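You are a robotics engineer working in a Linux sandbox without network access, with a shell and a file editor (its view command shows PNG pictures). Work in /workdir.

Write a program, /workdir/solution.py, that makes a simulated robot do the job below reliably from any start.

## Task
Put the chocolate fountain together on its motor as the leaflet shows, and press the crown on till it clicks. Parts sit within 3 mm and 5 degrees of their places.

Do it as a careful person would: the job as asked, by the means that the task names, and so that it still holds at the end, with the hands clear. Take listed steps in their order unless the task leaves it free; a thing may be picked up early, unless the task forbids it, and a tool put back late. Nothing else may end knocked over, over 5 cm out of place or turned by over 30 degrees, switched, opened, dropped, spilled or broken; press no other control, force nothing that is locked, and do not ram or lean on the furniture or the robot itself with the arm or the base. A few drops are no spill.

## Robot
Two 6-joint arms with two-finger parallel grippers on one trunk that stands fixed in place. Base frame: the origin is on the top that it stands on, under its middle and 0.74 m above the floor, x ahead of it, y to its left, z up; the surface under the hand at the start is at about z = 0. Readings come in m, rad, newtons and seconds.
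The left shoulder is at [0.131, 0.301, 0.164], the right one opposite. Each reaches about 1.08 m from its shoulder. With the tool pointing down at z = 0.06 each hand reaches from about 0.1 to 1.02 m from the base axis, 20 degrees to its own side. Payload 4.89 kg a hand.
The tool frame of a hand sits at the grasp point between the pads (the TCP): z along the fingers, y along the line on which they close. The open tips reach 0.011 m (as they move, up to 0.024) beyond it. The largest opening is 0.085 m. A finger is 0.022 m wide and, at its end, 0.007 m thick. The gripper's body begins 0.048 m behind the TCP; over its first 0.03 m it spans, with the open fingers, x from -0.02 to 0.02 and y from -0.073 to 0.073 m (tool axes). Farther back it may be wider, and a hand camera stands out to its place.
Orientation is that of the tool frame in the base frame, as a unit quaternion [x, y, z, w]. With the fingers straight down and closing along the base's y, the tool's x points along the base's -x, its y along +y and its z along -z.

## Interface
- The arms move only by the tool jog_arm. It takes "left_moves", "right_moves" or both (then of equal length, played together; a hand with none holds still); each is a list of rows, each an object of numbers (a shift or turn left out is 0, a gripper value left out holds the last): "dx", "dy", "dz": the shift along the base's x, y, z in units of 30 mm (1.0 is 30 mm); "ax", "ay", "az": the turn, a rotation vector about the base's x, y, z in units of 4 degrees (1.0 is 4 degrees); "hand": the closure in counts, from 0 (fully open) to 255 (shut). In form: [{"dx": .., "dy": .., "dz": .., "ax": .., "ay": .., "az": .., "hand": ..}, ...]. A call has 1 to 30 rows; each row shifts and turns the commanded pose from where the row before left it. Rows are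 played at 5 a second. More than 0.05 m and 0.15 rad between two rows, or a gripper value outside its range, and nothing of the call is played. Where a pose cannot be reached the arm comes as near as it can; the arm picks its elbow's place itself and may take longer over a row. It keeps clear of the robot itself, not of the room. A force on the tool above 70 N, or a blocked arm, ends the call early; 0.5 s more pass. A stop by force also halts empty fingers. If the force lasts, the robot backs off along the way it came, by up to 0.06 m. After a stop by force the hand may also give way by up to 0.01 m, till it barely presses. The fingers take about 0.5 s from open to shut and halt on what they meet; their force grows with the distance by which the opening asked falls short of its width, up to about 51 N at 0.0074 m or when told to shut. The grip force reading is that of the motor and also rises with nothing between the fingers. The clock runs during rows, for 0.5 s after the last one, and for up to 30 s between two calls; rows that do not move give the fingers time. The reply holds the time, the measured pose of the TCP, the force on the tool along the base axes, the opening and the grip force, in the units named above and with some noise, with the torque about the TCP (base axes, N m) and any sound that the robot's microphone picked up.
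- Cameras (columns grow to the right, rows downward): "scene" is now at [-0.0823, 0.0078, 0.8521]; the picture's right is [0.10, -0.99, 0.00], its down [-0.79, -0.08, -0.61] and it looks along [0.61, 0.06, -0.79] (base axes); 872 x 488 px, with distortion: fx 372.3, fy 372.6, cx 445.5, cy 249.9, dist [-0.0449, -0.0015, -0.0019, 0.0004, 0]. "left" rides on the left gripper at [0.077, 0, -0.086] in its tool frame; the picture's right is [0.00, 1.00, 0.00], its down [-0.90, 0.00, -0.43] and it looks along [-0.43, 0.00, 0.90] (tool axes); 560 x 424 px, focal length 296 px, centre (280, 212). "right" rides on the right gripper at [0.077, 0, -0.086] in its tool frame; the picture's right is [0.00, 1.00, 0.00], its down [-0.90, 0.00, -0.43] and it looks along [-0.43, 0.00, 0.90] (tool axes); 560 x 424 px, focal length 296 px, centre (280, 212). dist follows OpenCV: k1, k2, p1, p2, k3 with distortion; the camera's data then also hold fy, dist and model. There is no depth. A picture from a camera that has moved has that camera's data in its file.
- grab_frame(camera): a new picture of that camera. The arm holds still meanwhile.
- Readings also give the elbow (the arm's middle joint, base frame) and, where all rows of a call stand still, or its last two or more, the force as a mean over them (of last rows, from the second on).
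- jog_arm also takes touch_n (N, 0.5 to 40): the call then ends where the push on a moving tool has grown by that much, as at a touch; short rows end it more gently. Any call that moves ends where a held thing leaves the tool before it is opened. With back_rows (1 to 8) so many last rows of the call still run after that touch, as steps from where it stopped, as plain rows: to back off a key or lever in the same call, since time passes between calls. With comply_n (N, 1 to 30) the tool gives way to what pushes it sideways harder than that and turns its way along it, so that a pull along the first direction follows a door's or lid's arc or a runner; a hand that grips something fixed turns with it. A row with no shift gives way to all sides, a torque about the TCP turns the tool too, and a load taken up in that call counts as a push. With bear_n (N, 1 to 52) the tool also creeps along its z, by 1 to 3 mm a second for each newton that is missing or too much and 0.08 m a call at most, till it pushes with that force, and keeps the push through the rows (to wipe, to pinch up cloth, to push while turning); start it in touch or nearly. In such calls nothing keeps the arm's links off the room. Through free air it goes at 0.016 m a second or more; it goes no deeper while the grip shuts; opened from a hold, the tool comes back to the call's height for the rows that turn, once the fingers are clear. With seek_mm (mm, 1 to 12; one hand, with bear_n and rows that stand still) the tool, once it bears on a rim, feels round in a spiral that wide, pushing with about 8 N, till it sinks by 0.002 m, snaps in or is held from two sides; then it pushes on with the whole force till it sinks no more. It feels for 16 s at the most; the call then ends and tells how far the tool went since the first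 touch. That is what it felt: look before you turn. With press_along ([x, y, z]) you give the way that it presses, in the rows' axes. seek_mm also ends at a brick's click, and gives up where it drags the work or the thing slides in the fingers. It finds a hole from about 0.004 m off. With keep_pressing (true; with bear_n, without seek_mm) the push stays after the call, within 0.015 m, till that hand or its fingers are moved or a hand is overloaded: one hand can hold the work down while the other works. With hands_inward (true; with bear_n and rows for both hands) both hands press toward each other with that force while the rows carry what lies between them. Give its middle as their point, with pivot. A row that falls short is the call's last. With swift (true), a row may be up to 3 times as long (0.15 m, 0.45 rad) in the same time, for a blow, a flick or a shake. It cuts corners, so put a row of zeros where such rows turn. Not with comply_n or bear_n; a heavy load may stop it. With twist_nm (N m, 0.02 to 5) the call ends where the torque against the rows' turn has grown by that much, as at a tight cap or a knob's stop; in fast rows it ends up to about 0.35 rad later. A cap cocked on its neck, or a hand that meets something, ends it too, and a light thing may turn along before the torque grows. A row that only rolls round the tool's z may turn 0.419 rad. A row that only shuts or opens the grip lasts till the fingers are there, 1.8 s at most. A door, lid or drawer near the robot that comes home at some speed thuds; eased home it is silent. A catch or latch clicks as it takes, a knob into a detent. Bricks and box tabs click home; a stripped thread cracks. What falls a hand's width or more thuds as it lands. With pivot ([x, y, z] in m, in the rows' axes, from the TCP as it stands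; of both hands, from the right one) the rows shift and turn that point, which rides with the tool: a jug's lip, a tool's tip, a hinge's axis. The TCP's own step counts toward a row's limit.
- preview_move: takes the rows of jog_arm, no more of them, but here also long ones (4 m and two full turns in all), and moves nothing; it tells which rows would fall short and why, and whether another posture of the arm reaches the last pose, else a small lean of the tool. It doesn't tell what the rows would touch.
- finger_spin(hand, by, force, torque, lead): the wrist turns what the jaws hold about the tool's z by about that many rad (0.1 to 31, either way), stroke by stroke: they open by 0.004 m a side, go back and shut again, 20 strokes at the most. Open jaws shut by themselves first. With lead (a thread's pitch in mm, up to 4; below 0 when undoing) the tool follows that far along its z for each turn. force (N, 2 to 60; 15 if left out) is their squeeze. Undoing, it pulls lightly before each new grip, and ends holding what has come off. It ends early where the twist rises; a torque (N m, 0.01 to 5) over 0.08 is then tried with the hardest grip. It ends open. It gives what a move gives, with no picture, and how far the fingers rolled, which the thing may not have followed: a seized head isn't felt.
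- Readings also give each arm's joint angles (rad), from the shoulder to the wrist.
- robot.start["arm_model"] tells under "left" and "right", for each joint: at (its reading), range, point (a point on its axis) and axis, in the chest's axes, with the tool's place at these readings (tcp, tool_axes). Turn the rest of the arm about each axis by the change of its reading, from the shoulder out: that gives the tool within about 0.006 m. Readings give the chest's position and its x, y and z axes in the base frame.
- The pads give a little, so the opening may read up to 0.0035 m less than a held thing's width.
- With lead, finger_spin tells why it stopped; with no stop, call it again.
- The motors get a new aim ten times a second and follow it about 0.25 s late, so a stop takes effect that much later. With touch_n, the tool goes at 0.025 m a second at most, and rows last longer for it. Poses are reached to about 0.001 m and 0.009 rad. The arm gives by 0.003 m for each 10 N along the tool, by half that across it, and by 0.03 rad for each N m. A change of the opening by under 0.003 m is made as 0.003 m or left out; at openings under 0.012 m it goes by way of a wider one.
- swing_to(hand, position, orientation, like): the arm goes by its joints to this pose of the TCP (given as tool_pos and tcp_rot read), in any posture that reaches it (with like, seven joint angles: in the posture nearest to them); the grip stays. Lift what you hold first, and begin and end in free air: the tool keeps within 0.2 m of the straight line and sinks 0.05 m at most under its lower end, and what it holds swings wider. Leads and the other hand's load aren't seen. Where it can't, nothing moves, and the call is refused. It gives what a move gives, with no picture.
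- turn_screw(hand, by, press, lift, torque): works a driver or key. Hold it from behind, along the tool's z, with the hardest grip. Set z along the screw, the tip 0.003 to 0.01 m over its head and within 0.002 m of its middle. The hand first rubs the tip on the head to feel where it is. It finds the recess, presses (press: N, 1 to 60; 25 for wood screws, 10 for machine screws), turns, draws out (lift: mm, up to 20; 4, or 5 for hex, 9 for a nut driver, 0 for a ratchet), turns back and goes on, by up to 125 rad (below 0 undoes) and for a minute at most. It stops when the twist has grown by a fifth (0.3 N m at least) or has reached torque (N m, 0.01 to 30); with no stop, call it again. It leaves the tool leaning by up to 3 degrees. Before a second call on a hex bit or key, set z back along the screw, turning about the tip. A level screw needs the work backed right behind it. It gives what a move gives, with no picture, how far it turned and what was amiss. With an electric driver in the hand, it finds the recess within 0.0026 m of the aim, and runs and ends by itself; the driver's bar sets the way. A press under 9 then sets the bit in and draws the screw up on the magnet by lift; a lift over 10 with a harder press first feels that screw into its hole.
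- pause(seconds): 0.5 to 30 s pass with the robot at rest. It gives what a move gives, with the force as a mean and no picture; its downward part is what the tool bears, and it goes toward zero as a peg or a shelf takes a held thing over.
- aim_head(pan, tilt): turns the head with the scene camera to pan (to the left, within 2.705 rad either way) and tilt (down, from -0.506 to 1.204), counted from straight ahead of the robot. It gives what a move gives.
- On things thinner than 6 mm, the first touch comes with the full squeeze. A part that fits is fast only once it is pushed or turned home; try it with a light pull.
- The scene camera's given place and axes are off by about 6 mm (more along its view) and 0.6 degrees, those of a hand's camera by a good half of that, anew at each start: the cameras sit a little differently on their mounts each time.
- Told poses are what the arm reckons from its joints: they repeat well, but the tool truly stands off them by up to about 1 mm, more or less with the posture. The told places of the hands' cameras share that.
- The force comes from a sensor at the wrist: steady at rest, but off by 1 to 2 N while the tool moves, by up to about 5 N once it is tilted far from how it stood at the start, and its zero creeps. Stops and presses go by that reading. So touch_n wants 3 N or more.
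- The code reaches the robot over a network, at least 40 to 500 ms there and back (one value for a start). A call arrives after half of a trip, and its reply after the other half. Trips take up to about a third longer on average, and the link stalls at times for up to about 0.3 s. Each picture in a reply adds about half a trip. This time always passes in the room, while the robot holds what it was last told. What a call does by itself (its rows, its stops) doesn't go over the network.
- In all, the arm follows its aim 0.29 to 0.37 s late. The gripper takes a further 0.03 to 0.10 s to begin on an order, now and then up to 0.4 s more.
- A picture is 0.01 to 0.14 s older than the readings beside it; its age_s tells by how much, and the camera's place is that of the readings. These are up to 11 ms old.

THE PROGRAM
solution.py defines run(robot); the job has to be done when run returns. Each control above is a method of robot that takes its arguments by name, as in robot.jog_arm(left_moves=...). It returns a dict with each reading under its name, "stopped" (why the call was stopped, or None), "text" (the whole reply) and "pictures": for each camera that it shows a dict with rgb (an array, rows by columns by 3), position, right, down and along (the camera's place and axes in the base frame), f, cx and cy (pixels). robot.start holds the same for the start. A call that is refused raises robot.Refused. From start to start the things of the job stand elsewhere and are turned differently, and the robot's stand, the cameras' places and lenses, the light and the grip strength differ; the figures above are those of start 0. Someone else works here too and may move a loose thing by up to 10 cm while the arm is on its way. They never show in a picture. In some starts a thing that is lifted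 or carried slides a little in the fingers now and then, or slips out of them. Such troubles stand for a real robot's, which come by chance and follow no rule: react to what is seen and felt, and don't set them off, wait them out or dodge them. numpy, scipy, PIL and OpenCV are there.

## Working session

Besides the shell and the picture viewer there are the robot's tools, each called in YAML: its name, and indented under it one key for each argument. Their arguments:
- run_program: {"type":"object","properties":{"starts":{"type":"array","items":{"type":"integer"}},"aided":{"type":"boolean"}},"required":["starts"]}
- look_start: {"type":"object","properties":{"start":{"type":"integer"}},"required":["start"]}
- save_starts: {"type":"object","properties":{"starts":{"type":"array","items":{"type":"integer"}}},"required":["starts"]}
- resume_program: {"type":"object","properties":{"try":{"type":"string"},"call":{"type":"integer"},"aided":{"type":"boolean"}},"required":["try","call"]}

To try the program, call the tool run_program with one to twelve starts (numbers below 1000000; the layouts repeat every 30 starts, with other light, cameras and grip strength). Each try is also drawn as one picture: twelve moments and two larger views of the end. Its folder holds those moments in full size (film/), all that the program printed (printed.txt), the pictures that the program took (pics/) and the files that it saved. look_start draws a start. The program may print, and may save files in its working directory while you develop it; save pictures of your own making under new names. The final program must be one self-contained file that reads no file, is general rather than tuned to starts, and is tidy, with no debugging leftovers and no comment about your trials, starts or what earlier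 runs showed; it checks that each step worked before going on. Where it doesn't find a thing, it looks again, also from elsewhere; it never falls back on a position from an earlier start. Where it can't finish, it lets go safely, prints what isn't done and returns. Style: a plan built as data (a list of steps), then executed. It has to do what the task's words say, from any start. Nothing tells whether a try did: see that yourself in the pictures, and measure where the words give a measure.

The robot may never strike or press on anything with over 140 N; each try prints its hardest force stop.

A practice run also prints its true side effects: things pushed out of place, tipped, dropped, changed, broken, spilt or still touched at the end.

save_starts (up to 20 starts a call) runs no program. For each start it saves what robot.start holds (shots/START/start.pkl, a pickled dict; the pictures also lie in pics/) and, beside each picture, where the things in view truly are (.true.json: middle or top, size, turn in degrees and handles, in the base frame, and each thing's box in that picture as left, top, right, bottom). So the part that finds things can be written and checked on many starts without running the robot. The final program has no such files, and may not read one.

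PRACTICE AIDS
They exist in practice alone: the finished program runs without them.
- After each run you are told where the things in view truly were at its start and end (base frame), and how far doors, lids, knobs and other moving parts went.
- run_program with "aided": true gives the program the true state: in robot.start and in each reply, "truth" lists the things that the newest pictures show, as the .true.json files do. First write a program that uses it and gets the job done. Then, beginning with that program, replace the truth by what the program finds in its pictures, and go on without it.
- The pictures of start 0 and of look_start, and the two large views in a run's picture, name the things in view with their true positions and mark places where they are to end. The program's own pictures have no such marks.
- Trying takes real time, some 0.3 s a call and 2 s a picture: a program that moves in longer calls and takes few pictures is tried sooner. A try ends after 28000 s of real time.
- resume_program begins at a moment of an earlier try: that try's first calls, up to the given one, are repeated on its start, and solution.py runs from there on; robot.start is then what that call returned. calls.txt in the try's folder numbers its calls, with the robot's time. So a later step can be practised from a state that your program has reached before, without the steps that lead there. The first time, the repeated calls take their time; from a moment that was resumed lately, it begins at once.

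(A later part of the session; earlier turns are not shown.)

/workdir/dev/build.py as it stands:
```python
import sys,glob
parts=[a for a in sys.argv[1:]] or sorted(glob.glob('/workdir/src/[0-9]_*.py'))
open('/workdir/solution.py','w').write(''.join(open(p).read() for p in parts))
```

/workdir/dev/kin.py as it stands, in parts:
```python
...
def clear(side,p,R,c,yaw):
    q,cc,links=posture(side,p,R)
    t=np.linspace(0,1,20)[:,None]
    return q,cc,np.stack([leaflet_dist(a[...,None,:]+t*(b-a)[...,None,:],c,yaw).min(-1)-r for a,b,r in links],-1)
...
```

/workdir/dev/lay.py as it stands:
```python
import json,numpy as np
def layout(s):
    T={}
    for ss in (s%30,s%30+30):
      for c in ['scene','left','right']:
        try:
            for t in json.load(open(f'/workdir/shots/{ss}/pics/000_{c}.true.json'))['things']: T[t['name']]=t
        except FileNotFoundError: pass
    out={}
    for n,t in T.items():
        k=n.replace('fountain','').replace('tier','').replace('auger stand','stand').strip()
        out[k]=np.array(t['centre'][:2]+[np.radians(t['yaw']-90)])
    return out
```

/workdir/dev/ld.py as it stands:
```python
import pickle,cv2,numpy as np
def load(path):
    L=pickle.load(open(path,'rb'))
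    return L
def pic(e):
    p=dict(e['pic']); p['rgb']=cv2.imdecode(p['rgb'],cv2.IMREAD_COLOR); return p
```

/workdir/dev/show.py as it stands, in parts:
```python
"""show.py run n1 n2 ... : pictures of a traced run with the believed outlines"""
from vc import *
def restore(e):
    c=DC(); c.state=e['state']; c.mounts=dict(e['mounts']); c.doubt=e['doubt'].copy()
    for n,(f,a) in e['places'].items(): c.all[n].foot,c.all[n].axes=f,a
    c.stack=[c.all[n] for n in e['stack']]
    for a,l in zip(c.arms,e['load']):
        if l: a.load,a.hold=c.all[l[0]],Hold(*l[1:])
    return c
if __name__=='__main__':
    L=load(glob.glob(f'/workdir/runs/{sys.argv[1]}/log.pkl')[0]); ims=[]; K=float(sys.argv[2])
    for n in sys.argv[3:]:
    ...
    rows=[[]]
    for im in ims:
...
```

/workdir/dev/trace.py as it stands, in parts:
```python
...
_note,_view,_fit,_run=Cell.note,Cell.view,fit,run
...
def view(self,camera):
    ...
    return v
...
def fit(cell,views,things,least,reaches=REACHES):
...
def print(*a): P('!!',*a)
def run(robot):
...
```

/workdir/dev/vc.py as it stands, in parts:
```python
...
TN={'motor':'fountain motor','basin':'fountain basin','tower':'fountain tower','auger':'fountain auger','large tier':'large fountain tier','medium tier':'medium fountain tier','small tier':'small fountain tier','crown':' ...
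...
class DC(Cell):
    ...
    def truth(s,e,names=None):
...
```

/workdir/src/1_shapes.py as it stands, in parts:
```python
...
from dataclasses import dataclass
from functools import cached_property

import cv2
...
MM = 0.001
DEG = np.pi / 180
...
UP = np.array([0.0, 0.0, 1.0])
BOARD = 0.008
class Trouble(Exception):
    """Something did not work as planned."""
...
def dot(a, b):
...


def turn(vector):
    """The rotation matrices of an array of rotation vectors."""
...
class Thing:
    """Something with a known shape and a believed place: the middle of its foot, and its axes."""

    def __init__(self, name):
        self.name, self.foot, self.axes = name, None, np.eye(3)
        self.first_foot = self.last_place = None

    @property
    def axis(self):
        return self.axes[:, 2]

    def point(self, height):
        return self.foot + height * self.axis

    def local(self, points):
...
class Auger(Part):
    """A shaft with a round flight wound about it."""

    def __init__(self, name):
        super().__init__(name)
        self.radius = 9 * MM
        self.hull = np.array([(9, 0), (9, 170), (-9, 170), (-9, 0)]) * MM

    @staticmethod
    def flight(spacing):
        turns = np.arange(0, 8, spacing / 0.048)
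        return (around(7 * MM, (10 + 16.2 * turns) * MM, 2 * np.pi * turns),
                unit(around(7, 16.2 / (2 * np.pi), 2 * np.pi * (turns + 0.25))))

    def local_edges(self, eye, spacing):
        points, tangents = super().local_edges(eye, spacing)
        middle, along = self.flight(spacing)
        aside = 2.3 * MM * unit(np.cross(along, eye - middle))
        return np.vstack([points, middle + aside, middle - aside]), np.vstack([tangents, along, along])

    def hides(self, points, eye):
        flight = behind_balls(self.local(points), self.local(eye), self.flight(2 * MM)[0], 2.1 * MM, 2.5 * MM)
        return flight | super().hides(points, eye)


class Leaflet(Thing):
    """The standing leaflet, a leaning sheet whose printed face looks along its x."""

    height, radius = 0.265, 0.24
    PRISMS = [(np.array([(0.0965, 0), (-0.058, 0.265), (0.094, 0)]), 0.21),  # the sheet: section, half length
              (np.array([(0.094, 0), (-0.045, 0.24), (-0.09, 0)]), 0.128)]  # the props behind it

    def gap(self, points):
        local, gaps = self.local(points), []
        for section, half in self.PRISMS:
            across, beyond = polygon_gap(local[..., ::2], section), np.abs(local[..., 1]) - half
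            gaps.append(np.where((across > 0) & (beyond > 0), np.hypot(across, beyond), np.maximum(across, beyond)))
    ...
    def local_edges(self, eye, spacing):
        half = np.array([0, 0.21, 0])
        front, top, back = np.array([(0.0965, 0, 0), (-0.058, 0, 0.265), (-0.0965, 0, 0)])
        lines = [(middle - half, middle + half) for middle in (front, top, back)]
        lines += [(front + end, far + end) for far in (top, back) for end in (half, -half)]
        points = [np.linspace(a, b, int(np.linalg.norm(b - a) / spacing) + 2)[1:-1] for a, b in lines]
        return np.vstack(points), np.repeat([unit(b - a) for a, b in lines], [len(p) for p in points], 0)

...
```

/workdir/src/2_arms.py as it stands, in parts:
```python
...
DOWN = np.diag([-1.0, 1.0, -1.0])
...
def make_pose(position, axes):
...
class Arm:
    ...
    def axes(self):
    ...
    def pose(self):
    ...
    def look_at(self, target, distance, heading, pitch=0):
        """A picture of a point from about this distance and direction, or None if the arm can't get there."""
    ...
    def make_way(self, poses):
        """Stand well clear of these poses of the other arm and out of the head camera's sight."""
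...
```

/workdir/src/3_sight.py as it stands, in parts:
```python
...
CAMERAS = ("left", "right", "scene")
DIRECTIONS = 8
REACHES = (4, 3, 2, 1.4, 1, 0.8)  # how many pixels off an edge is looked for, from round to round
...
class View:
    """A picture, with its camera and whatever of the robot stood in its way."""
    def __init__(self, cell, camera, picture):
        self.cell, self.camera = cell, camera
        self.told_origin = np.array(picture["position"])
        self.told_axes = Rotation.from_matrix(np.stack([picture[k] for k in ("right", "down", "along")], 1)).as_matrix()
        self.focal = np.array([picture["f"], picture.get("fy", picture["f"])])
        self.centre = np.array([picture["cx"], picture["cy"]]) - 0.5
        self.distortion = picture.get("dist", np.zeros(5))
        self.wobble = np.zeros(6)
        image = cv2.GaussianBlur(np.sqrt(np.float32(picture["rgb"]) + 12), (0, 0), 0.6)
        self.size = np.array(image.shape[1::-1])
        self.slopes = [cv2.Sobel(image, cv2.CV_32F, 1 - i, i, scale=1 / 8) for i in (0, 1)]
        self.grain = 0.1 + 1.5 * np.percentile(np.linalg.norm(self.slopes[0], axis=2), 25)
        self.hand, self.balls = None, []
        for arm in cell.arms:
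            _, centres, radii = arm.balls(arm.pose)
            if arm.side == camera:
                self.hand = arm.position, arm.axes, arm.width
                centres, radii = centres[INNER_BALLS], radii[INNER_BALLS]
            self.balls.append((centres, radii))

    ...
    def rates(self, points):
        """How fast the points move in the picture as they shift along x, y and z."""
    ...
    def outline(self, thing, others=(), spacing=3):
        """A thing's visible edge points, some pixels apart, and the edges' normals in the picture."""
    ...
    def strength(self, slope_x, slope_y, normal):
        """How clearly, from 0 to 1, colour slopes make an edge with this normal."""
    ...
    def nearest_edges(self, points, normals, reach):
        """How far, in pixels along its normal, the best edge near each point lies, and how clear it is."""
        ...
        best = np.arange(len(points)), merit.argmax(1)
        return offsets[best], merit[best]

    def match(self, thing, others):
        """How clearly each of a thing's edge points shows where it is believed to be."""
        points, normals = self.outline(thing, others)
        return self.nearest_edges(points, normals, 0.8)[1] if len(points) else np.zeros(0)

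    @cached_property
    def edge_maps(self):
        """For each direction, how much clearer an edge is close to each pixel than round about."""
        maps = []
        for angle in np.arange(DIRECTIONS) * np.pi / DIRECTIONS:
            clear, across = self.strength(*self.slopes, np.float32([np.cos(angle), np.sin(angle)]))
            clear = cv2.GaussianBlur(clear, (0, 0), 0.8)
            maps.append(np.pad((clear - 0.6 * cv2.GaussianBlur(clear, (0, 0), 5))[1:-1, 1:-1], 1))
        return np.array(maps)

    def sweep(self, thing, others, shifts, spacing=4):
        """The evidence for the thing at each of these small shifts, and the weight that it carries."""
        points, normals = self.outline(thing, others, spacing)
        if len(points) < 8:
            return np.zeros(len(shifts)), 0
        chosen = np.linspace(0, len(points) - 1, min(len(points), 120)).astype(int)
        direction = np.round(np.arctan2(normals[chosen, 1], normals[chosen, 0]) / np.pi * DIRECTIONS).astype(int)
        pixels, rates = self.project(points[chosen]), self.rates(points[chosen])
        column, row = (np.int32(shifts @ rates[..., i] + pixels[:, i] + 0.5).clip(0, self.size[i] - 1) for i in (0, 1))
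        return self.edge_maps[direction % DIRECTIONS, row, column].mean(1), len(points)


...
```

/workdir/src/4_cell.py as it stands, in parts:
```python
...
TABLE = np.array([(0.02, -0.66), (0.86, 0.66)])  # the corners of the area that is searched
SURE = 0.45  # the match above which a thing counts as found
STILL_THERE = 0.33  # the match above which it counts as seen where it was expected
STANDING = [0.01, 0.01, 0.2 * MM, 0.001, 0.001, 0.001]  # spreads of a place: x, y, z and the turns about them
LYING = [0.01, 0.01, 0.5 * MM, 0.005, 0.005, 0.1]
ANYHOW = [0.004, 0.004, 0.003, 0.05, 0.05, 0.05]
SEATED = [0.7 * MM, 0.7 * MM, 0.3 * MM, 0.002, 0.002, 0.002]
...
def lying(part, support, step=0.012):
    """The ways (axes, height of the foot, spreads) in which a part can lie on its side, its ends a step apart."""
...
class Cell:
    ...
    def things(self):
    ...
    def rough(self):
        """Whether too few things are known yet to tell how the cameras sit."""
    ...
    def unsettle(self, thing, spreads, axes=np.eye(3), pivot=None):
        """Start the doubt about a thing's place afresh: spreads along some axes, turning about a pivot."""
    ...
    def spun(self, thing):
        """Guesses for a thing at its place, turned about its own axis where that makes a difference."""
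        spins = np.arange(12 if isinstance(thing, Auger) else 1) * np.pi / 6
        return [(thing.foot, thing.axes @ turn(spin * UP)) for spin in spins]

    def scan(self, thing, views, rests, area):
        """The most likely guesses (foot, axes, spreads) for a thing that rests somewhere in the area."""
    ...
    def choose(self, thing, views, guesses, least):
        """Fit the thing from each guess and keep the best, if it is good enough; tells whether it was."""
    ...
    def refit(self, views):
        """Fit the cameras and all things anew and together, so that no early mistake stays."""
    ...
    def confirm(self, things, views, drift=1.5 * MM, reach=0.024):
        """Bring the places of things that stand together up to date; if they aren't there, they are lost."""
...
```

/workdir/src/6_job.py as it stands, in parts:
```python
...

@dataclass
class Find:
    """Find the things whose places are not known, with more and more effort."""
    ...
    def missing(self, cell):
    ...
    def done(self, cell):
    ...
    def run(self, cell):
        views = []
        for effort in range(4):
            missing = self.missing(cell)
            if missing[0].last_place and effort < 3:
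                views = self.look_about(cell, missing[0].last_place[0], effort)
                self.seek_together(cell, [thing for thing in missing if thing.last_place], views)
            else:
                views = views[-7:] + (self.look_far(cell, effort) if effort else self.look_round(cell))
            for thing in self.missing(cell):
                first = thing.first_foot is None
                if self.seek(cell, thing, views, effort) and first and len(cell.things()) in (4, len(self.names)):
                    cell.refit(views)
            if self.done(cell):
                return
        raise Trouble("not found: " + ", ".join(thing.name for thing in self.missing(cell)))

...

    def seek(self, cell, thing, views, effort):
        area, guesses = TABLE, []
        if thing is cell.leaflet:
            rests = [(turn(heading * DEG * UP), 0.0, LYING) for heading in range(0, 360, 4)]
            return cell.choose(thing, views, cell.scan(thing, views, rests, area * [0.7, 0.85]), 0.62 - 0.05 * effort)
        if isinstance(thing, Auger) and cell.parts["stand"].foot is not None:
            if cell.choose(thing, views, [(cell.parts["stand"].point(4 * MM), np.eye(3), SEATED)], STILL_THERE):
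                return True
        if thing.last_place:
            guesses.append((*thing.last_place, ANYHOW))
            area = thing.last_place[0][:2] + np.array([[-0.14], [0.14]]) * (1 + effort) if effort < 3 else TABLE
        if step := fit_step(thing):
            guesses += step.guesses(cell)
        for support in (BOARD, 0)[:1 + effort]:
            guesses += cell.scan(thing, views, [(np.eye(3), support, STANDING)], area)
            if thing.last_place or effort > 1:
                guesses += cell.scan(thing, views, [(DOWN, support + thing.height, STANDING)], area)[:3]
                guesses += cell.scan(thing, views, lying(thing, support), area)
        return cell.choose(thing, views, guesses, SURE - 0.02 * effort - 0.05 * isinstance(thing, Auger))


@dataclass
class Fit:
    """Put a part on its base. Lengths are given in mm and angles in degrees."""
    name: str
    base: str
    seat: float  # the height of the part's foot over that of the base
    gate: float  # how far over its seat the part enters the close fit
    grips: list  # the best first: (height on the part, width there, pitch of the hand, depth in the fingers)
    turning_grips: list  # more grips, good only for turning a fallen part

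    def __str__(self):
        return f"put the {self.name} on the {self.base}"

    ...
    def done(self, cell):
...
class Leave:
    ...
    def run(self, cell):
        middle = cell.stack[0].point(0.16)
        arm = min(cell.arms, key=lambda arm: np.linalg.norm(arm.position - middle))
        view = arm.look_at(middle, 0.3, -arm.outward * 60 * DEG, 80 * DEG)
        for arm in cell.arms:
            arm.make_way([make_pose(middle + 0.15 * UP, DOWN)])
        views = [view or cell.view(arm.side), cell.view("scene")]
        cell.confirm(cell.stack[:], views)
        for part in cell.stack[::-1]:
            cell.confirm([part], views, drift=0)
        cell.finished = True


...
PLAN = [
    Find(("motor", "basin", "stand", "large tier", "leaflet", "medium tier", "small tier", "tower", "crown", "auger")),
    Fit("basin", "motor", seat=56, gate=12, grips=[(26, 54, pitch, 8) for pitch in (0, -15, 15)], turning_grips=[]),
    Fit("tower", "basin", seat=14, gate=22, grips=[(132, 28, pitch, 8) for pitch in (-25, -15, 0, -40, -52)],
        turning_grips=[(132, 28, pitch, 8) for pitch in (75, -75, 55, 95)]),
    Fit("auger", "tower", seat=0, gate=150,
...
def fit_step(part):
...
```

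View /tmp/a.png

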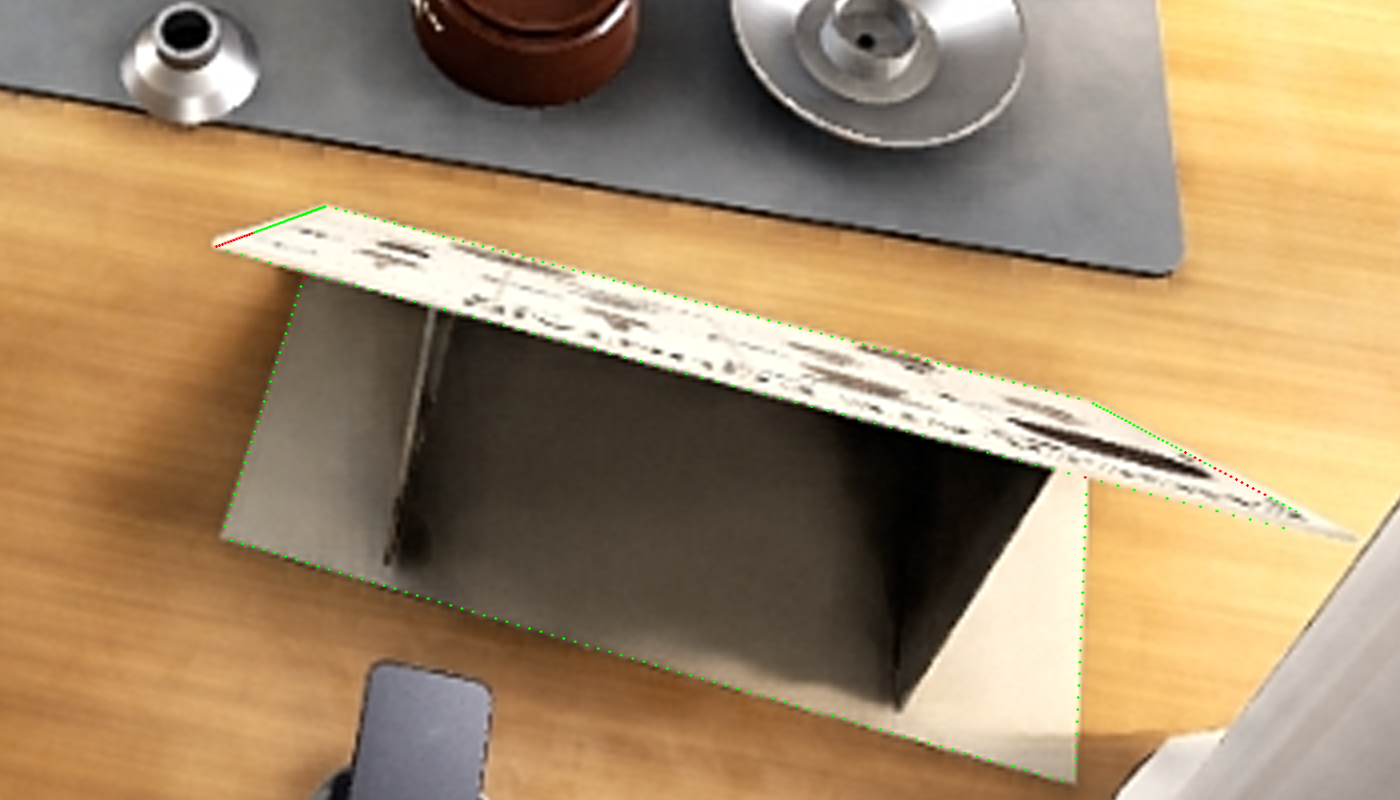

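```bash
cd /workdir/dev; cat > t13.py <<'E'
from show import *
from scipy.optimize import minimize
data=[]
for d in sorted(glob.glob('/workdir/runs/01[45]_*')):
    L=load(d+'/log.pkl'); k=next((i for i,e in enumerate(L) if e['tag']!=L[0]['tag']),None)
    if k is None: continue
    c=restore(L[k+8]); lf=c.leaflet; c.leaflet=Leaflet('leaflet'); 
    c=restore(L[k]); c.leaflet.foot=None; views=[c.view(e) for e in L[:7]]; c.refit(views)
    T=L[k]['T'].get('fountain leaflet')
    if T is None: continue
    c.truth(L[k],['leaflet']); c.unsettle(c.leaflet,LYING); m=fit(c,views,[c.leaflet],0)
    print(d[-7:],round(m,2),(c.leaflet.foot-np.array(T['centre'])*[1,1,0])@c.leaflet.axes*1e3,Rotation.from_matrix(c.leaflet.axes).as_euler('ZYX')/DEG,T['yaw'],T['centre'])
    for v in views:
        P,N=v.outline(c.leaflet,c.things())
        if len(P)>10:
            o,mm=v.nearest_edges(P,N,1.5); ok=mm>.4
            data.append((d,c.leaflet.local(P[ok]),dot(v.rates(P[ok]),N[ok]).T@c.leaflet.axes,o[ok],(c.leaflet.axes.T@UP),c.leaflet.foot[2]))
pickle.dump(data,open('/tmp/lf.pkl','wb'))
E
python t13.py
```

```text
start41 0.72 [-1.33 -1.74  0.71] [ 6.65 -0.11 -0.31] 96.0 [0.209, -0.081, 0.133]
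start42 0.86 [-1.54  1.76  1.56] [-4.2  -0.45 -0.09] 86.0 [0.23, -0.164, 0.133]
start43 0.82 [0.39 1.17 1.28] [ 4.33 -0.09 -0.25] 94.0 [0.208, -0.141, 0.133]
start44 0.81 [-0.61 -0.8   1.57] [ 0.38 -0.2   0.1 ] 90.0 [0.187, -0.053, 0.133]
start45 0.8 [ 0.61 -0.4   1.83] [-3.76 -0.44  0.02] 86.0 [0.238, -0.182, 0.133]
start46 0.34 [-1.28 -0.25 -0.06] [-3.35 -0.11  0.36] 87.0 [0.227, -0.104, 0.133]
start50 0.77 [-0.08  1.31  0.59] [ 2.46 -0.21 -0.05] 93.0 [0.22, 0.028, 0.133]
start54 0.85 [0.25 0.38 0.72] [ 6.43 -0.13 -0.05] 96.0 [0.212, -0.132, 0.133]
start56 0.81 [ 0.92 -0.22  1.58] [47.19 -0.06 -0.11] 137.0 [0.272, -0.338, 0.133]
start57 0.82 [-3.7   2.78  0.89] [-4.37 -0.23 -0.01] 86.0 [0.178, -0.064, 0.133]
start44 0.82 [-0.83 -0.61  1.62] [ 0.36 -0.21  0.11] 90.0 [0.187, -0.053, 0.133]
start46 0.79 [-0.7   1.31  1.41] [-5.26 -0.74 -0.13] 85.0 [0.214, -0.105, 0.133]
start50 0.77 [-0.04  1.22  0.59] [ 2.47 -0.21 -0.05] 93.0 [0.22, 0.028, 0.133]
start54 0.85 [0.23 0.37 0.72] [ 6.44 -0.12 -0.05] 96.0 [0.212, -0.132, 0.133]
```

```bash
cd /workdir/dev; cat > t12.py <<'E'
"""replay the first Find on logged pictures"""
from show import *
import vc
G=vc.__dict__
def replay(d,verbose=True):
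    L=load(d+'/log.pkl'); c=DC(L[0]['state']); views=[]
    for e in L:
        if e['tag']!=L[0]['tag'] or (len(views)>2 and e['cam']=='scene'): break
        views.append(c.view(e))
    T={}
    for e in L[:len(views)+3]: T={**e['T'],**T}
    fits=[]; _fit=G['_fit']=G.get('_fit',G['fit'])
    def f(cell,vs,things,least,reaches=REACHES):
        m=_fit(cell,vs,things,least,reaches); fits.append(m) if least==1 else None; return m
    G['fit']=f
    F=PLAN[0]; F.look_round=lambda cell:views; out=[]; t0=time.process_time()
    _seek=Find.seek
    def seek(cell,thing,vs,effort):
        t=time.process_time(); fits.clear(); r=_seek(F,cell,thing,vs,effort); top=sorted(fits)[::-1]
        err=(thing.point(thing.height/2)-T[TN[thing.name]]['centre'])*1e3 if r and TN[thing.name] in T else None
        out.append(f"{thing.name[:5]} {top[0]:.2f}"+('' if r else ' MISS')+(f' ERR{err}' if err is not None and np.abs(err).max()>5 else ''))
        if verbose: print(thing.name,r,np.array(top),err,round(time.process_time()-t,1))
        return r
    F.seek=seek
    def stop(cell,effort): raise Trouble('effort')
    F.look_far=stop
    try: F.run(c)
    except Trouble: pass
    print(d[-12:],len(views),f'{time.process_time()-t0:.0f}s',' '.join(out),flush=True)
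    return c,views
if __name__=='__main__':
    ds=[d for a in sys.argv[1:] for d in sorted(glob.glob('/workdir/runs/'+a))]
    for d in ds: replay(d,len(ds)==1)
E
python t12.py 015_start46
```

```text
motor True [0.48 0.33 0.28 0.2  0.2  0.18] [-3.    2.05 -0.01] 3.2
basin True [0.45 0.24 0.19 0.19 0.19 0.19 0.18 0.18 0.17 0.16 0.16 0.  ] [-0.48 -1.38  0.12] 4.1
stand True [0.56 0.56 0.32 0.28 0.22 0.2 ] [ 1.29 -2.12  0.07] 1.7
large tier True [0.63 0.63 0.24 0.23 0.22 0.18] [1.27 0.8  0.07] 2.3
leaflet False [0.42 0.41 0.38 0.37 0.34 0.34] None 55.2
medium tier True [0.63 0.63 0.63 0.63 0.24 0.24] [ 0.87 -0.01  0.16] 2.2
small tier True [0.62 0.33 0.32 0.25 0.21 0.17] [ 0.65  0.4  -0.01] 2.3
tower True [0.61 0.26 0.25 0.23 0.23 0.21 0.15 0.14 0.14 0.13 0.13 0.12] [ 0.44 -0.25  0.01] 3.4
crown True [0.66 0.4  0.39 0.29 0.24 0.23 0.22 0.21 0.19 0.19 0.19 0.19] [ 1.18 -0.11 -0.06] 2.8
auger True [0.42] [-0.98  0.37  0.06] 0.4
/015_start46 7 78s motor 0.48 basin 0.45 stand 0.56 large 0.63 leafl 0.42 MISS mediu 0.63 small 0.62 tower 0.61 crown 0.66 auger 0.42
```

```bash
cd /workdir; ls shots | tr '\n' ' '; ls shots/0 shots/0/pics; cat dev/t8.py dev/ld.py
```

```text
0 1 10 11 12 13 14 15 16 17 18 19 2 20 21 22 23 24 25 26 27 28 29 3 30 31 32 33 34 35 36 37 38 39 4 5 6 7 8 9 shots/0:
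pics
start.pkl

shots/0/pics:
000_left.json
000_left.png
000_left.true.json
000_right.json
000_right.png
000_right.true.json
000_scene.json
000_scene.png
000_scene.true.json
from vc import *
import vc
from lay import layout
KEY={'large tier':'large','medium tier':'medium','small tier':'small','auger':'stand'}
for s in map(int,sys.argv[1:]):
    st=pickle.load(open(f'shots/{s}/start.pkl','rb')); c=DC(st); t=time.time(); l=layout(s)
    V=[View(c,k,st['pictures'][k]) for k in CAMERAS]; out=[]
    for k,n in enumerate(('motor','basin','stand','large tier','leaflet','medium tier','small tier','tower','crown','auger')):
        p=c.all[n]; sl=int(k<2); sp=STANDING
        if n=='leaflet': G=c.scan(p,V,[(turn(h*UP),0.0) for h in np.arange(0,360,3)*DEG],np.array([(0.05,-0.55),(0.6,0.55)])); sp=LYING
        elif n=='auger' and c.parts['stand'].foot is not None: G=[(c.parts['stand'].point(.004),np.eye(3))]
        else: G=c.scan(p,V,[(np.eye(3),BOARD)],slack=sl)
        M=[]; f0=vc.fit
        def ff(*a):
            m=f0(*a); M.append((m,a[2][0].foot)); return m
        vc.fit=ff; ok=c.choose(p,V,G,sp,reaches=(6,5)*sl+REACHES); vc.fit=f0
        tr=l.get(KEY.get(n,n),np.zeros(3))[:2]
        good=max([m for m,f in M if np.linalg.norm(f[:2]-tr)<.03],default=0); bad=max([m for m,f in M if np.linalg.norm(f[:2]-tr)>.03],default=0)
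        out.append(f"{n[:3]} {good*100:.0f}/{bad*100:.0f}"+('' if ok and np.linalg.norm(p.foot[:2]-tr)<.012 else '!!'))
    print(s,round(time.time()-t),' '.join(out),flush=True)
import pickle,cv2,numpy as np
def load(path):
    L=pickle.load(open(path,'rb'))
    return L
def pic(e):
    p=dict(e['pic']); p['rgb']=cv2.imdecode(p['rgb'],cv2.IMREAD_COLOR); return p
```

```bash
cd /workdir/dev; cat > t14.py <<'E'
"""find the parts on the start pictures and cache the cell"""
from vc import *
os.makedirs('/tmp/cells',exist_ok=True)
def truth_of(s):
    T={}
    for f in glob.glob(f'/workdir/shots/{s}/pics/*.true.json'):
        import json
        j=json.load(open(f)); j=j if isinstance(j,list) else j.get('things',j)
        for t in j: T[t['name']]=t
    return T
if __name__=='__main__':
  for s in map(int,sys.argv[1:]):
    st=pickle.load(open(f'/workdir/shots/{s}/start.pkl','rb')); c=DC(st); V=[View(c,k,st['pictures'][k]) for k in CAMERAS]
    F=Find(tuple(n for n in PLAN[0].names if n!='leaflet')); F.look_round=lambda cell:V
    def stop(cell,effort): raise Trouble('effort')
    F.look_far=stop; t=time.time()
    try: F.run(c)
    except Trouble: pass
    T=truth_of(s)
    print(s,round(time.time()-t),[p.name for p in F.missing(c)],[(p.name,(p.point(p.height/2)-T[TN[p.name]]['centre'])*1e3) for p in c.things() if TN[p.name] in T and np.abs(p.point(p.height/2)-T[TN[p.name]]['centre']).max()>.008],flush=True)
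    pickle.dump(dict(state={k:x for k,x in st.items() if k!='pictures'},places={t.name:(t.foot,t.axes) for t in c.things()},mounts=c.mounts,doubt=c.doubt,stack=['motor'],load=[None,None]),open(f'/tmp/cells/{s}.pkl','wb'))
E
head -c 600 ../shots/0/pics/000_scene.true.json; export OMP_NUM_THREADS=1 OPENBLAS_NUM_THREADS=1; (python t14.py $(seq 0 19) > /tmp/o1 2>&1 & python t14.py $(seq 20 39) > /tmp/o2 2>&1; wait); cat /tmp/o1 /tmp/o2
```

```text
{"time_s": 0.0, "things": [{"name": "fountain motor", "centre": [0.5, 0.07, 0.042], "size": [0.136, 0.136, 0.068], "yaw": 90.0, "tilt": 0, "foot_top_z": [0.008, 0.076], "box": [418, 240, 468, 288]}, {"name": "fountain basin", "centre": [0.486, -0.18, 0.028], "size": [0.168, 0.168, 0.04], "yaw": 90.0, "tilt": 0, "foot_top_z": [0.008, 0.048], "box": [505, 247, 569, 301]}, {"name": "fountain tower", "centre": [0.659, 0.033, 0.083], "size": [0.043, 0.043, 0.15], "yaw": 93.0, "tilt": 0, "foot_top_z": [0.008, 0.158], "box": [454, 190, 469, 231]}, {"name": "fountain auger", "centre": [0.626, -0.29, 00 12 [] []
1 12 [] []
2 12 [] []
3 13 [] []
4 14 [] []
5 12 [] []
6 12 [] []
7 13 [] []
8 14 [] []
9 14 [] []
10 14 [] []
11 12 [] []
12 12 [] []
13 12 [] []
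14 12 ['large tier'] []
15 12 [] []
16 13 [] []
17 12 [] []
18 13 [] []
19 14 [] []
20 12 [] []
21 12 [] []
22 13 [] []
23 13 [] []
24 12 ['tower'] []
25 13 [] []
26 11 [] []
27 14 [] []
28 16 ['stand', 'auger'] []
29 14 [] []
30 14 [] []
31 14 [] []
32 13 [] []
33 12 [] []
34 14 [] []
35 13 [] []
36 13 [] []
37 12 [] []
38 14 [] []
39 12 [] []
```

```bash
cd /workdir; python - <<'E'
import re
p='src/3_sight.py'; s=open(p).read()
s=s.replace('''    @cached_property
    def edge_maps(self):
        """For each direction, how much clearer an edge is close to each pixel than round about."""
        maps = []
        for angle in np.arange(DIRECTIONS) * np.pi / DIRECTIONS:
            clear, across = self.strength(*self.slopes, np.float32([np.cos(angle), np.sin(angle)]))
            clear = cv2.GaussianBlur(clear, (0, 0), 0.8)
            maps.append(np.pad((clear - 0.6 * cv2.GaussianBlur(clear, (0, 0), 5))[1:-1, 1:-1], 1))
        return np.array(maps)
''','''    def edge_maps(self, blur):
        """For each direction, how much clearer an edge is close to each pixel than round about."""
        if blur not in self.maps:
            maps = []
            for angle in np.arange(DIRECTIONS) * np.pi / DIRECTIONS:
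                clear = self.strength(*self.slopes, np.float32([np.cos(angle), np.sin(angle)]))[0]
                close, about = (cv2.GaussianBlur(clear, (0, 0), spread) for spread in (blur, 6 * blur))
                maps.append(np.pad((close - 0.6 * about)[1:-1, 1:-1], 1))
            self.maps[blur] = np.array(maps)
        return self.maps[blur]
''')
s=s.replace("self.edge_maps[direction","self.edge_maps(thing.blur)[direction")
s=s.replace("self.hand, self.balls = None, []","self.hand, self.balls, self.maps = None, [], {}")
open(p,'w').write(s)
p='src/1_shapes.py'; s=open(p).read()
s=s.replace("from functools import cached_property\n","")
s=s.replace('''and its axes."""

    def __init__''','''and its axes."""

    blur = 0.8  # how many pixels its edges may be off while it is searched for

    def __init__''')
s=s.replace("height, radius = 0.265, 0.24","height, radius, blur = 0.265, 0.24, 2.0")
s=s.replace("[(0.0965, 0, 0), (-0.058, 0, 0.265), (-0.0965, 0, 0)]","[(0.0965, 0, 0.0013), (-0.059, 0, 0.266), (-0.0965, 0, 0.0013)]")
open(p,'w').write(s)
p='src/4_cell.py'; s=open(p).read()
s=s.replace('''        spins = np.arange(12 if isinstance(thing, Auger) else 1) * np.pi / 6
        return [(thing.foot, thing.axes @ turn(spin * UP)) for spin in spins]
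''','''        return [(thing.foot, thing.axes @ turn(spin * DEG * UP)) for spin in thing.spins]
''')
open(p,'w').write(s)
p='src/1_shapes.py'; s=open(p).read()
s=s.replace('''while it is searched for
''','''while it is searched for
    spins = [0]  # the turns about its axis, in degrees, at which a guess for it is tried
''')
s=s.replace('''wound about it."""

''','''wound about it."""

    spins = range(0, 360, 30)

''')
s=s.replace("height, radius, blur = 0.265, 0.24, 2.0","height, radius, blur, spins = 0.265, 0.24, 2.0, range(-3, 4)")
open(p,'w').write(s)
E
cd dev; cat > t15.py <<'E'
from show import *
from t14 import truth_of
import vc
G=vc.__dict__; _fit=G['fit']; M=[]
def f(cell,vs,things,least,reaches=REACHES):
    m=_fit(cell,vs,things,least,reaches); M.append((m,things[0].foot)) if least==1 else None; return m
G['fit']=f
Leaflet.blur=float(sys.argv[1]); step=int(sys.argv[2])
out=[]
for s in map(int,sys.argv[3:]):
    st=pickle.load(open(f'/workdir/shots/{s}/start.pkl','rb')); c=restore(pickle.load(open(f'/tmp/cells/{s}.pkl','rb'))); V=[View(c,k,st['pictures'][k]) for k in CAMERAS]
    T=truth_of(s).get('fountain leaflet'); t=time.time(); M.clear()
    if T is None: print(s,'no truth'); continue
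    tr=np.array(T['centre'][:2])
    rests = [(turn(heading * DEG * UP), 0.0, LYING) for heading in range(0, 360, step)]
    g=c.scan(c.leaflet,V[2:],rests,TABLE*[.7,.85]); c.choose(c.leaflet,V,g,0.3)
    ok=[np.linalg.norm(f[:2]-tr)<.02 for m,f in M]
    out.append(f"{s}:{ok.index(True) if any(ok) else '-'} {max([m for (m,f),o in zip(M,ok) if o],default=0)*100:.0f}/{max([m for (m,f),o in zip(M,ok) if not o],default=0)*100:.0f} e{np.linalg.norm(c.leaflet.foot[:2]-tr)*1e3:.0f}")
print(sys.argv[1:3],round(time.time()-t),' | '.join(out))
E
export OMP_NUM_THREADS=1 OPENBLAS_NUM_THREADS=1; (python t15.py 2.0 5 $(seq 0 39) > /tmp/o1 2>&1 & python t15.py 1.3 5 $(seq 0 39) > /tmp/o2 2>&1; wait); cat /tmp/o1 /tmp/o2
```

```text
26 no truth
27 no truth
39 no truth
['2.0', '5'] 0 0:0 80/56 e1 | 1:1 83/50 e2 | 2:0 80/55 e5 | 3:0 83/55 e1 | 4:0 83/63 e2 | 5:0 82/76 e2 | 6:0 79/56 e3 | 7:0 82/61 e1 | 8:0 75/68 e1 | 9:0 75/35 e4 | 10:0 80/47 e3 | 11:0 81/65 e3 | 12:0 79/47 e2 | 13:0 79/46 e4 | 14:0 80/53 e4 | 15:0 81/63 e2 | 16:0 77/58 e2 | 17:0 81/49 e6 | 18:0 82/44 e3 | 19:0 81/53 e3 | 20:0 80/59 e3 | 21:0 79/54 e0 | 22:0 80/49 e1 | 23:0 80/45 e2 | 24:1 85/49 e4 | 25:0 84/54 e5 | 28:0 85/45 e3 | 29:0 82/55 e3 | 30:0 81/50 e4 | 31:0 80/34 e3 | 32:0 81/42 e4 | 33:0 82/54 e6 | 34:0 77/67 e2 | 35:0 81/46 e3 | 36:0 77/52 e3 | 37:1 76/58 e1 | 38:0 80/55 e2
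26 no truth
27 no truth
39 no truth
['1.3', '5'] 0 0:0 80/56 e1 | 1:0 83/54 e2 | 2:0 80/58 e5 | 3:0 83/55 e1 | 4:0 83/63 e2 | 5:0 82/76 e2 | 6:0 79/56 e3 | 7:0 82/61 e1 | 8:0 75/68 e1 | 9:0 75/45 e4 | 10:0 80/47 e3 | 11:0 81/65 e3 | 12:0 79/56 e1 | 13:0 79/46 e4 | 14:0 80/53 e4 | 15:0 81/63 e2 | 16:0 77/58 e2 | 17:0 81/49 e6 | 18:0 82/44 e3 | 19:0 81/42 e3 | 20:0 80/58 e3 | 21:0 79/54 e0 | 22:0 80/52 e1 | 23:2 80/49 e2 | 24:0 85/49 e4 | 25:0 84/54 e5 | 28:0 85/59 e3 | 29:0 82/55 e3 | 30:0 81/69 e4 | 31:0 80/35 e3 | 32:0 81/56 e4 | 33:0 82/55 e6 | 34:0 77/67 e2 | 35:0 81/48 e3 | 36:0 77/54 e3 | 37:1 76/58 e1 | 38:0 80/55 e2
```

```bash
cd /workdir; python - <<'E'
p='src/6_job.py'; s=open(p).read()
s=s.replace('''            for thing in self.missing(cell):
                first = thing.first_foot is None
                if self.seek(cell, thing, views, effort) and first and len(cell.things()) in (4, len(self.names)):
                    cell.refit(views)
            if self.done(cell):
''','''            while any([self.seek(cell, thing, views, effort) for thing in self.missing(cell)]):
                pass
            if self.done(cell):
''')
a=s.index("    def seek(self, cell, thing, views, effort):"); b=s.index("@dataclass\nclass Fit")
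s=s[:a]+'''    def seek(self, cell, thing, views, effort):
        """Look for a thing in the views; tells whether it was found."""
        for guesses, least in self.guesses(cell, thing, views, effort):
            if cell.choose(thing, views, guesses, least):
                if not thing.last_place and not cell.rough():
                    cell.refit(views)
                return True
        return False

    def guesses(self, cell, thing, views, effort):
        """Sets of guesses at a thing's place, each with the match that it takes to accept one."""
        area, guesses = TABLE, []
        if thing is cell.leaflet:
            rests = [(turn(heading * DEG * UP), 0.0, LYING) for heading in range(0, 360, 5)]
            heads = [view for view in views if view.camera == "scene"]
            yield cell.scan(thing, heads[-3:], rests, area * [0.7, 0.85]), 0.65 - 0.05 * effort
            return
        if isinstance(thing, Auger) and cell.parts["stand"].foot is not None:
            yield [(cell.parts["stand"].point(4 * MM), np.eye(3), SEATED)], STILL_THERE
        if thing.last_place:
            guesses.append((*thing.last_place, ANYHOW))
            area = thing.last_place[0][:2] + np.array([[-0.14], [0.14]]) * (1 + effort) if effort < 3 else TABLE
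        if step := fit_step(thing):
            guesses += step.guesses(cell)
        for support in (BOARD, 0)[:1 + effort]:
            guesses += cell.scan(thing, views, [(np.eye(3), support, STANDING)], area)
            if thing.last_place or effort > 1:
                guesses += cell.scan(thing, views, [(DOWN, support + thing.height, STANDING)], area)[:3]
                guesses += cell.scan(thing, views, lying(thing, support), area)
        yield guesses, SURE - 0.02 * effort - 0.05 * isinstance(thing, Auger)


'''+s[b:]
s=s.replace('Find(("motor", "basin", "stand", "large tier", "leaflet", "medium tier", "small tier", "tower", "crown", "auger"))','Find(("motor", "basin", "stand", "large tier", "medium tier", "small tier", "tower", "crown", "auger", "leaflet"))')
a=s.index("        middle = cell.stack[0].point(0.16)"); b=s.index("        cell.finished = True")
s=s[:a]+'''        middle = cell.stack[0].point(0.16)
        arm = min(cell.arms, key=lambda arm: np.linalg.norm(arm.position - middle))
        view = arm.look_at(middle, 0.28, arm.pose[3], -20 * DEG)
        for arm in cell.arms:
            arm.make_way([make_pose(middle + 0.15 * UP, DOWN)])
        views = [view or cell.view(arm.side), cell.view("scene")]
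        cell.confirm(cell.stack[:], views)
        cell.confirm(cell.stack[-1:], views, drift=0)
'''+s[b:]
open(p,'w').write(s)
E
cd dev; sed -i 's/if not thing.last_place/&/' ../src/6_job.py; export OMP_NUM_THREADS=1 OPENBLAS_NUM_THREADS=1; (python t12.py '015*' '013*' '014_start4[12]' > /tmp/o1 2>&1 & python t12.py '014_start4[3-6]' '014_start5[67]' > /tmp/o2 2>&1; wait); cat /tmp/o1 /tmp/o2
```

```text
/015_start44 7 43s motor 0.68 basin 0.61 stand 0.72 large 0.38 MISS mediu 0.46 small 0.59 tower 0.53 crown 0.54 auger 0.46 leafl 0.83 large 0.53
/015_start46 7 41s motor 0.48 basin 0.45 stand 0.59 large 0.63 mediu 0.68 small 0.70 tower 0.63 crown 0.71 auger 0.50 leafl 0.83
/015_start50 7 42s motor 0.62 basin 0.62 stand 0.69 large 0.62 mediu 0.57 small 0.61 tower 0.56 crown 0.63 auger 0.39 leafl 0.79
/015_start54 7 43s motor 0.57 basin 0.57 stand 0.68 large 0.63 mediu 0.62 small 0.61 tower 0.50 crown 0.50 auger 0.47 leafl 0.85
s/013_start0 7 45s motor 0.75 basin 0.69 stand 0.73 large 0.38 MISS mediu 0.58 small 0.70 tower 0.70 crown 0.71 auger 0.48 leafl 0.86 large 0.74
/014_start41 7 44s motor 0.51 basin 0.61 stand 0.69 large 0.77 mediu 0.74 small 0.76 tower 0.50 crown 0.59 auger 0.48 leafl 0.79
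/014_start42 7 43s motor 0.71 basin 0.73 stand 0.71 large 0.65 mediu 0.69 small 0.70 tower 0.61 crown 0.69 auger 0.49 leafl 0.87
/014_start43 7 39s motor 0.60 basin 0.59 stand 0.64 large 0.46 mediu 0.65 small 0.62 tower 0.56 crown 0.60 auger 0.46 leafl 0.84
/014_start44 7 41s motor 0.68 basin 0.61 stand 0.71 large 0.37 MISS mediu 0.46 small 0.59 tower 0.54 crown 0.54 auger 0.46 leafl 0.83 large 0.53
/014_start45 7 41s motor 0.66 basin 0.70 stand 0.72 large 0.69 mediu 0.73 small 0.66 tower 0.65 crown 0.79 auger 0.45 leafl 0.83
/014_start46 11 72s motor 0.52 basin 0.59 stand 0.66 large 0.69 mediu 0.68 small 0.71 tower 0.65 crown 0.70 auger 0.50 leafl 0.61 MISS leafl 0.61 MISS
/014_start56 7 43s motor 0.64 basin 0.61 stand 0.67 large 0.68 mediu 0.68 small 0.61 tower 0.58 crown 0.57 auger 0.46 leafl 0.85
/014_start57 7 43s motor 0.70 basin 0.72 stand 0.65 large 0.70 mediu 0.73 small 0.69 tower 0.66 crown 0.74 auger 0.48 leafl 0.83
```

```bash
cd /workdir; python dev/build.py src/[0-9]_*.py dev/trace.py; python -c "import solution"
```

```text
(no output)
```

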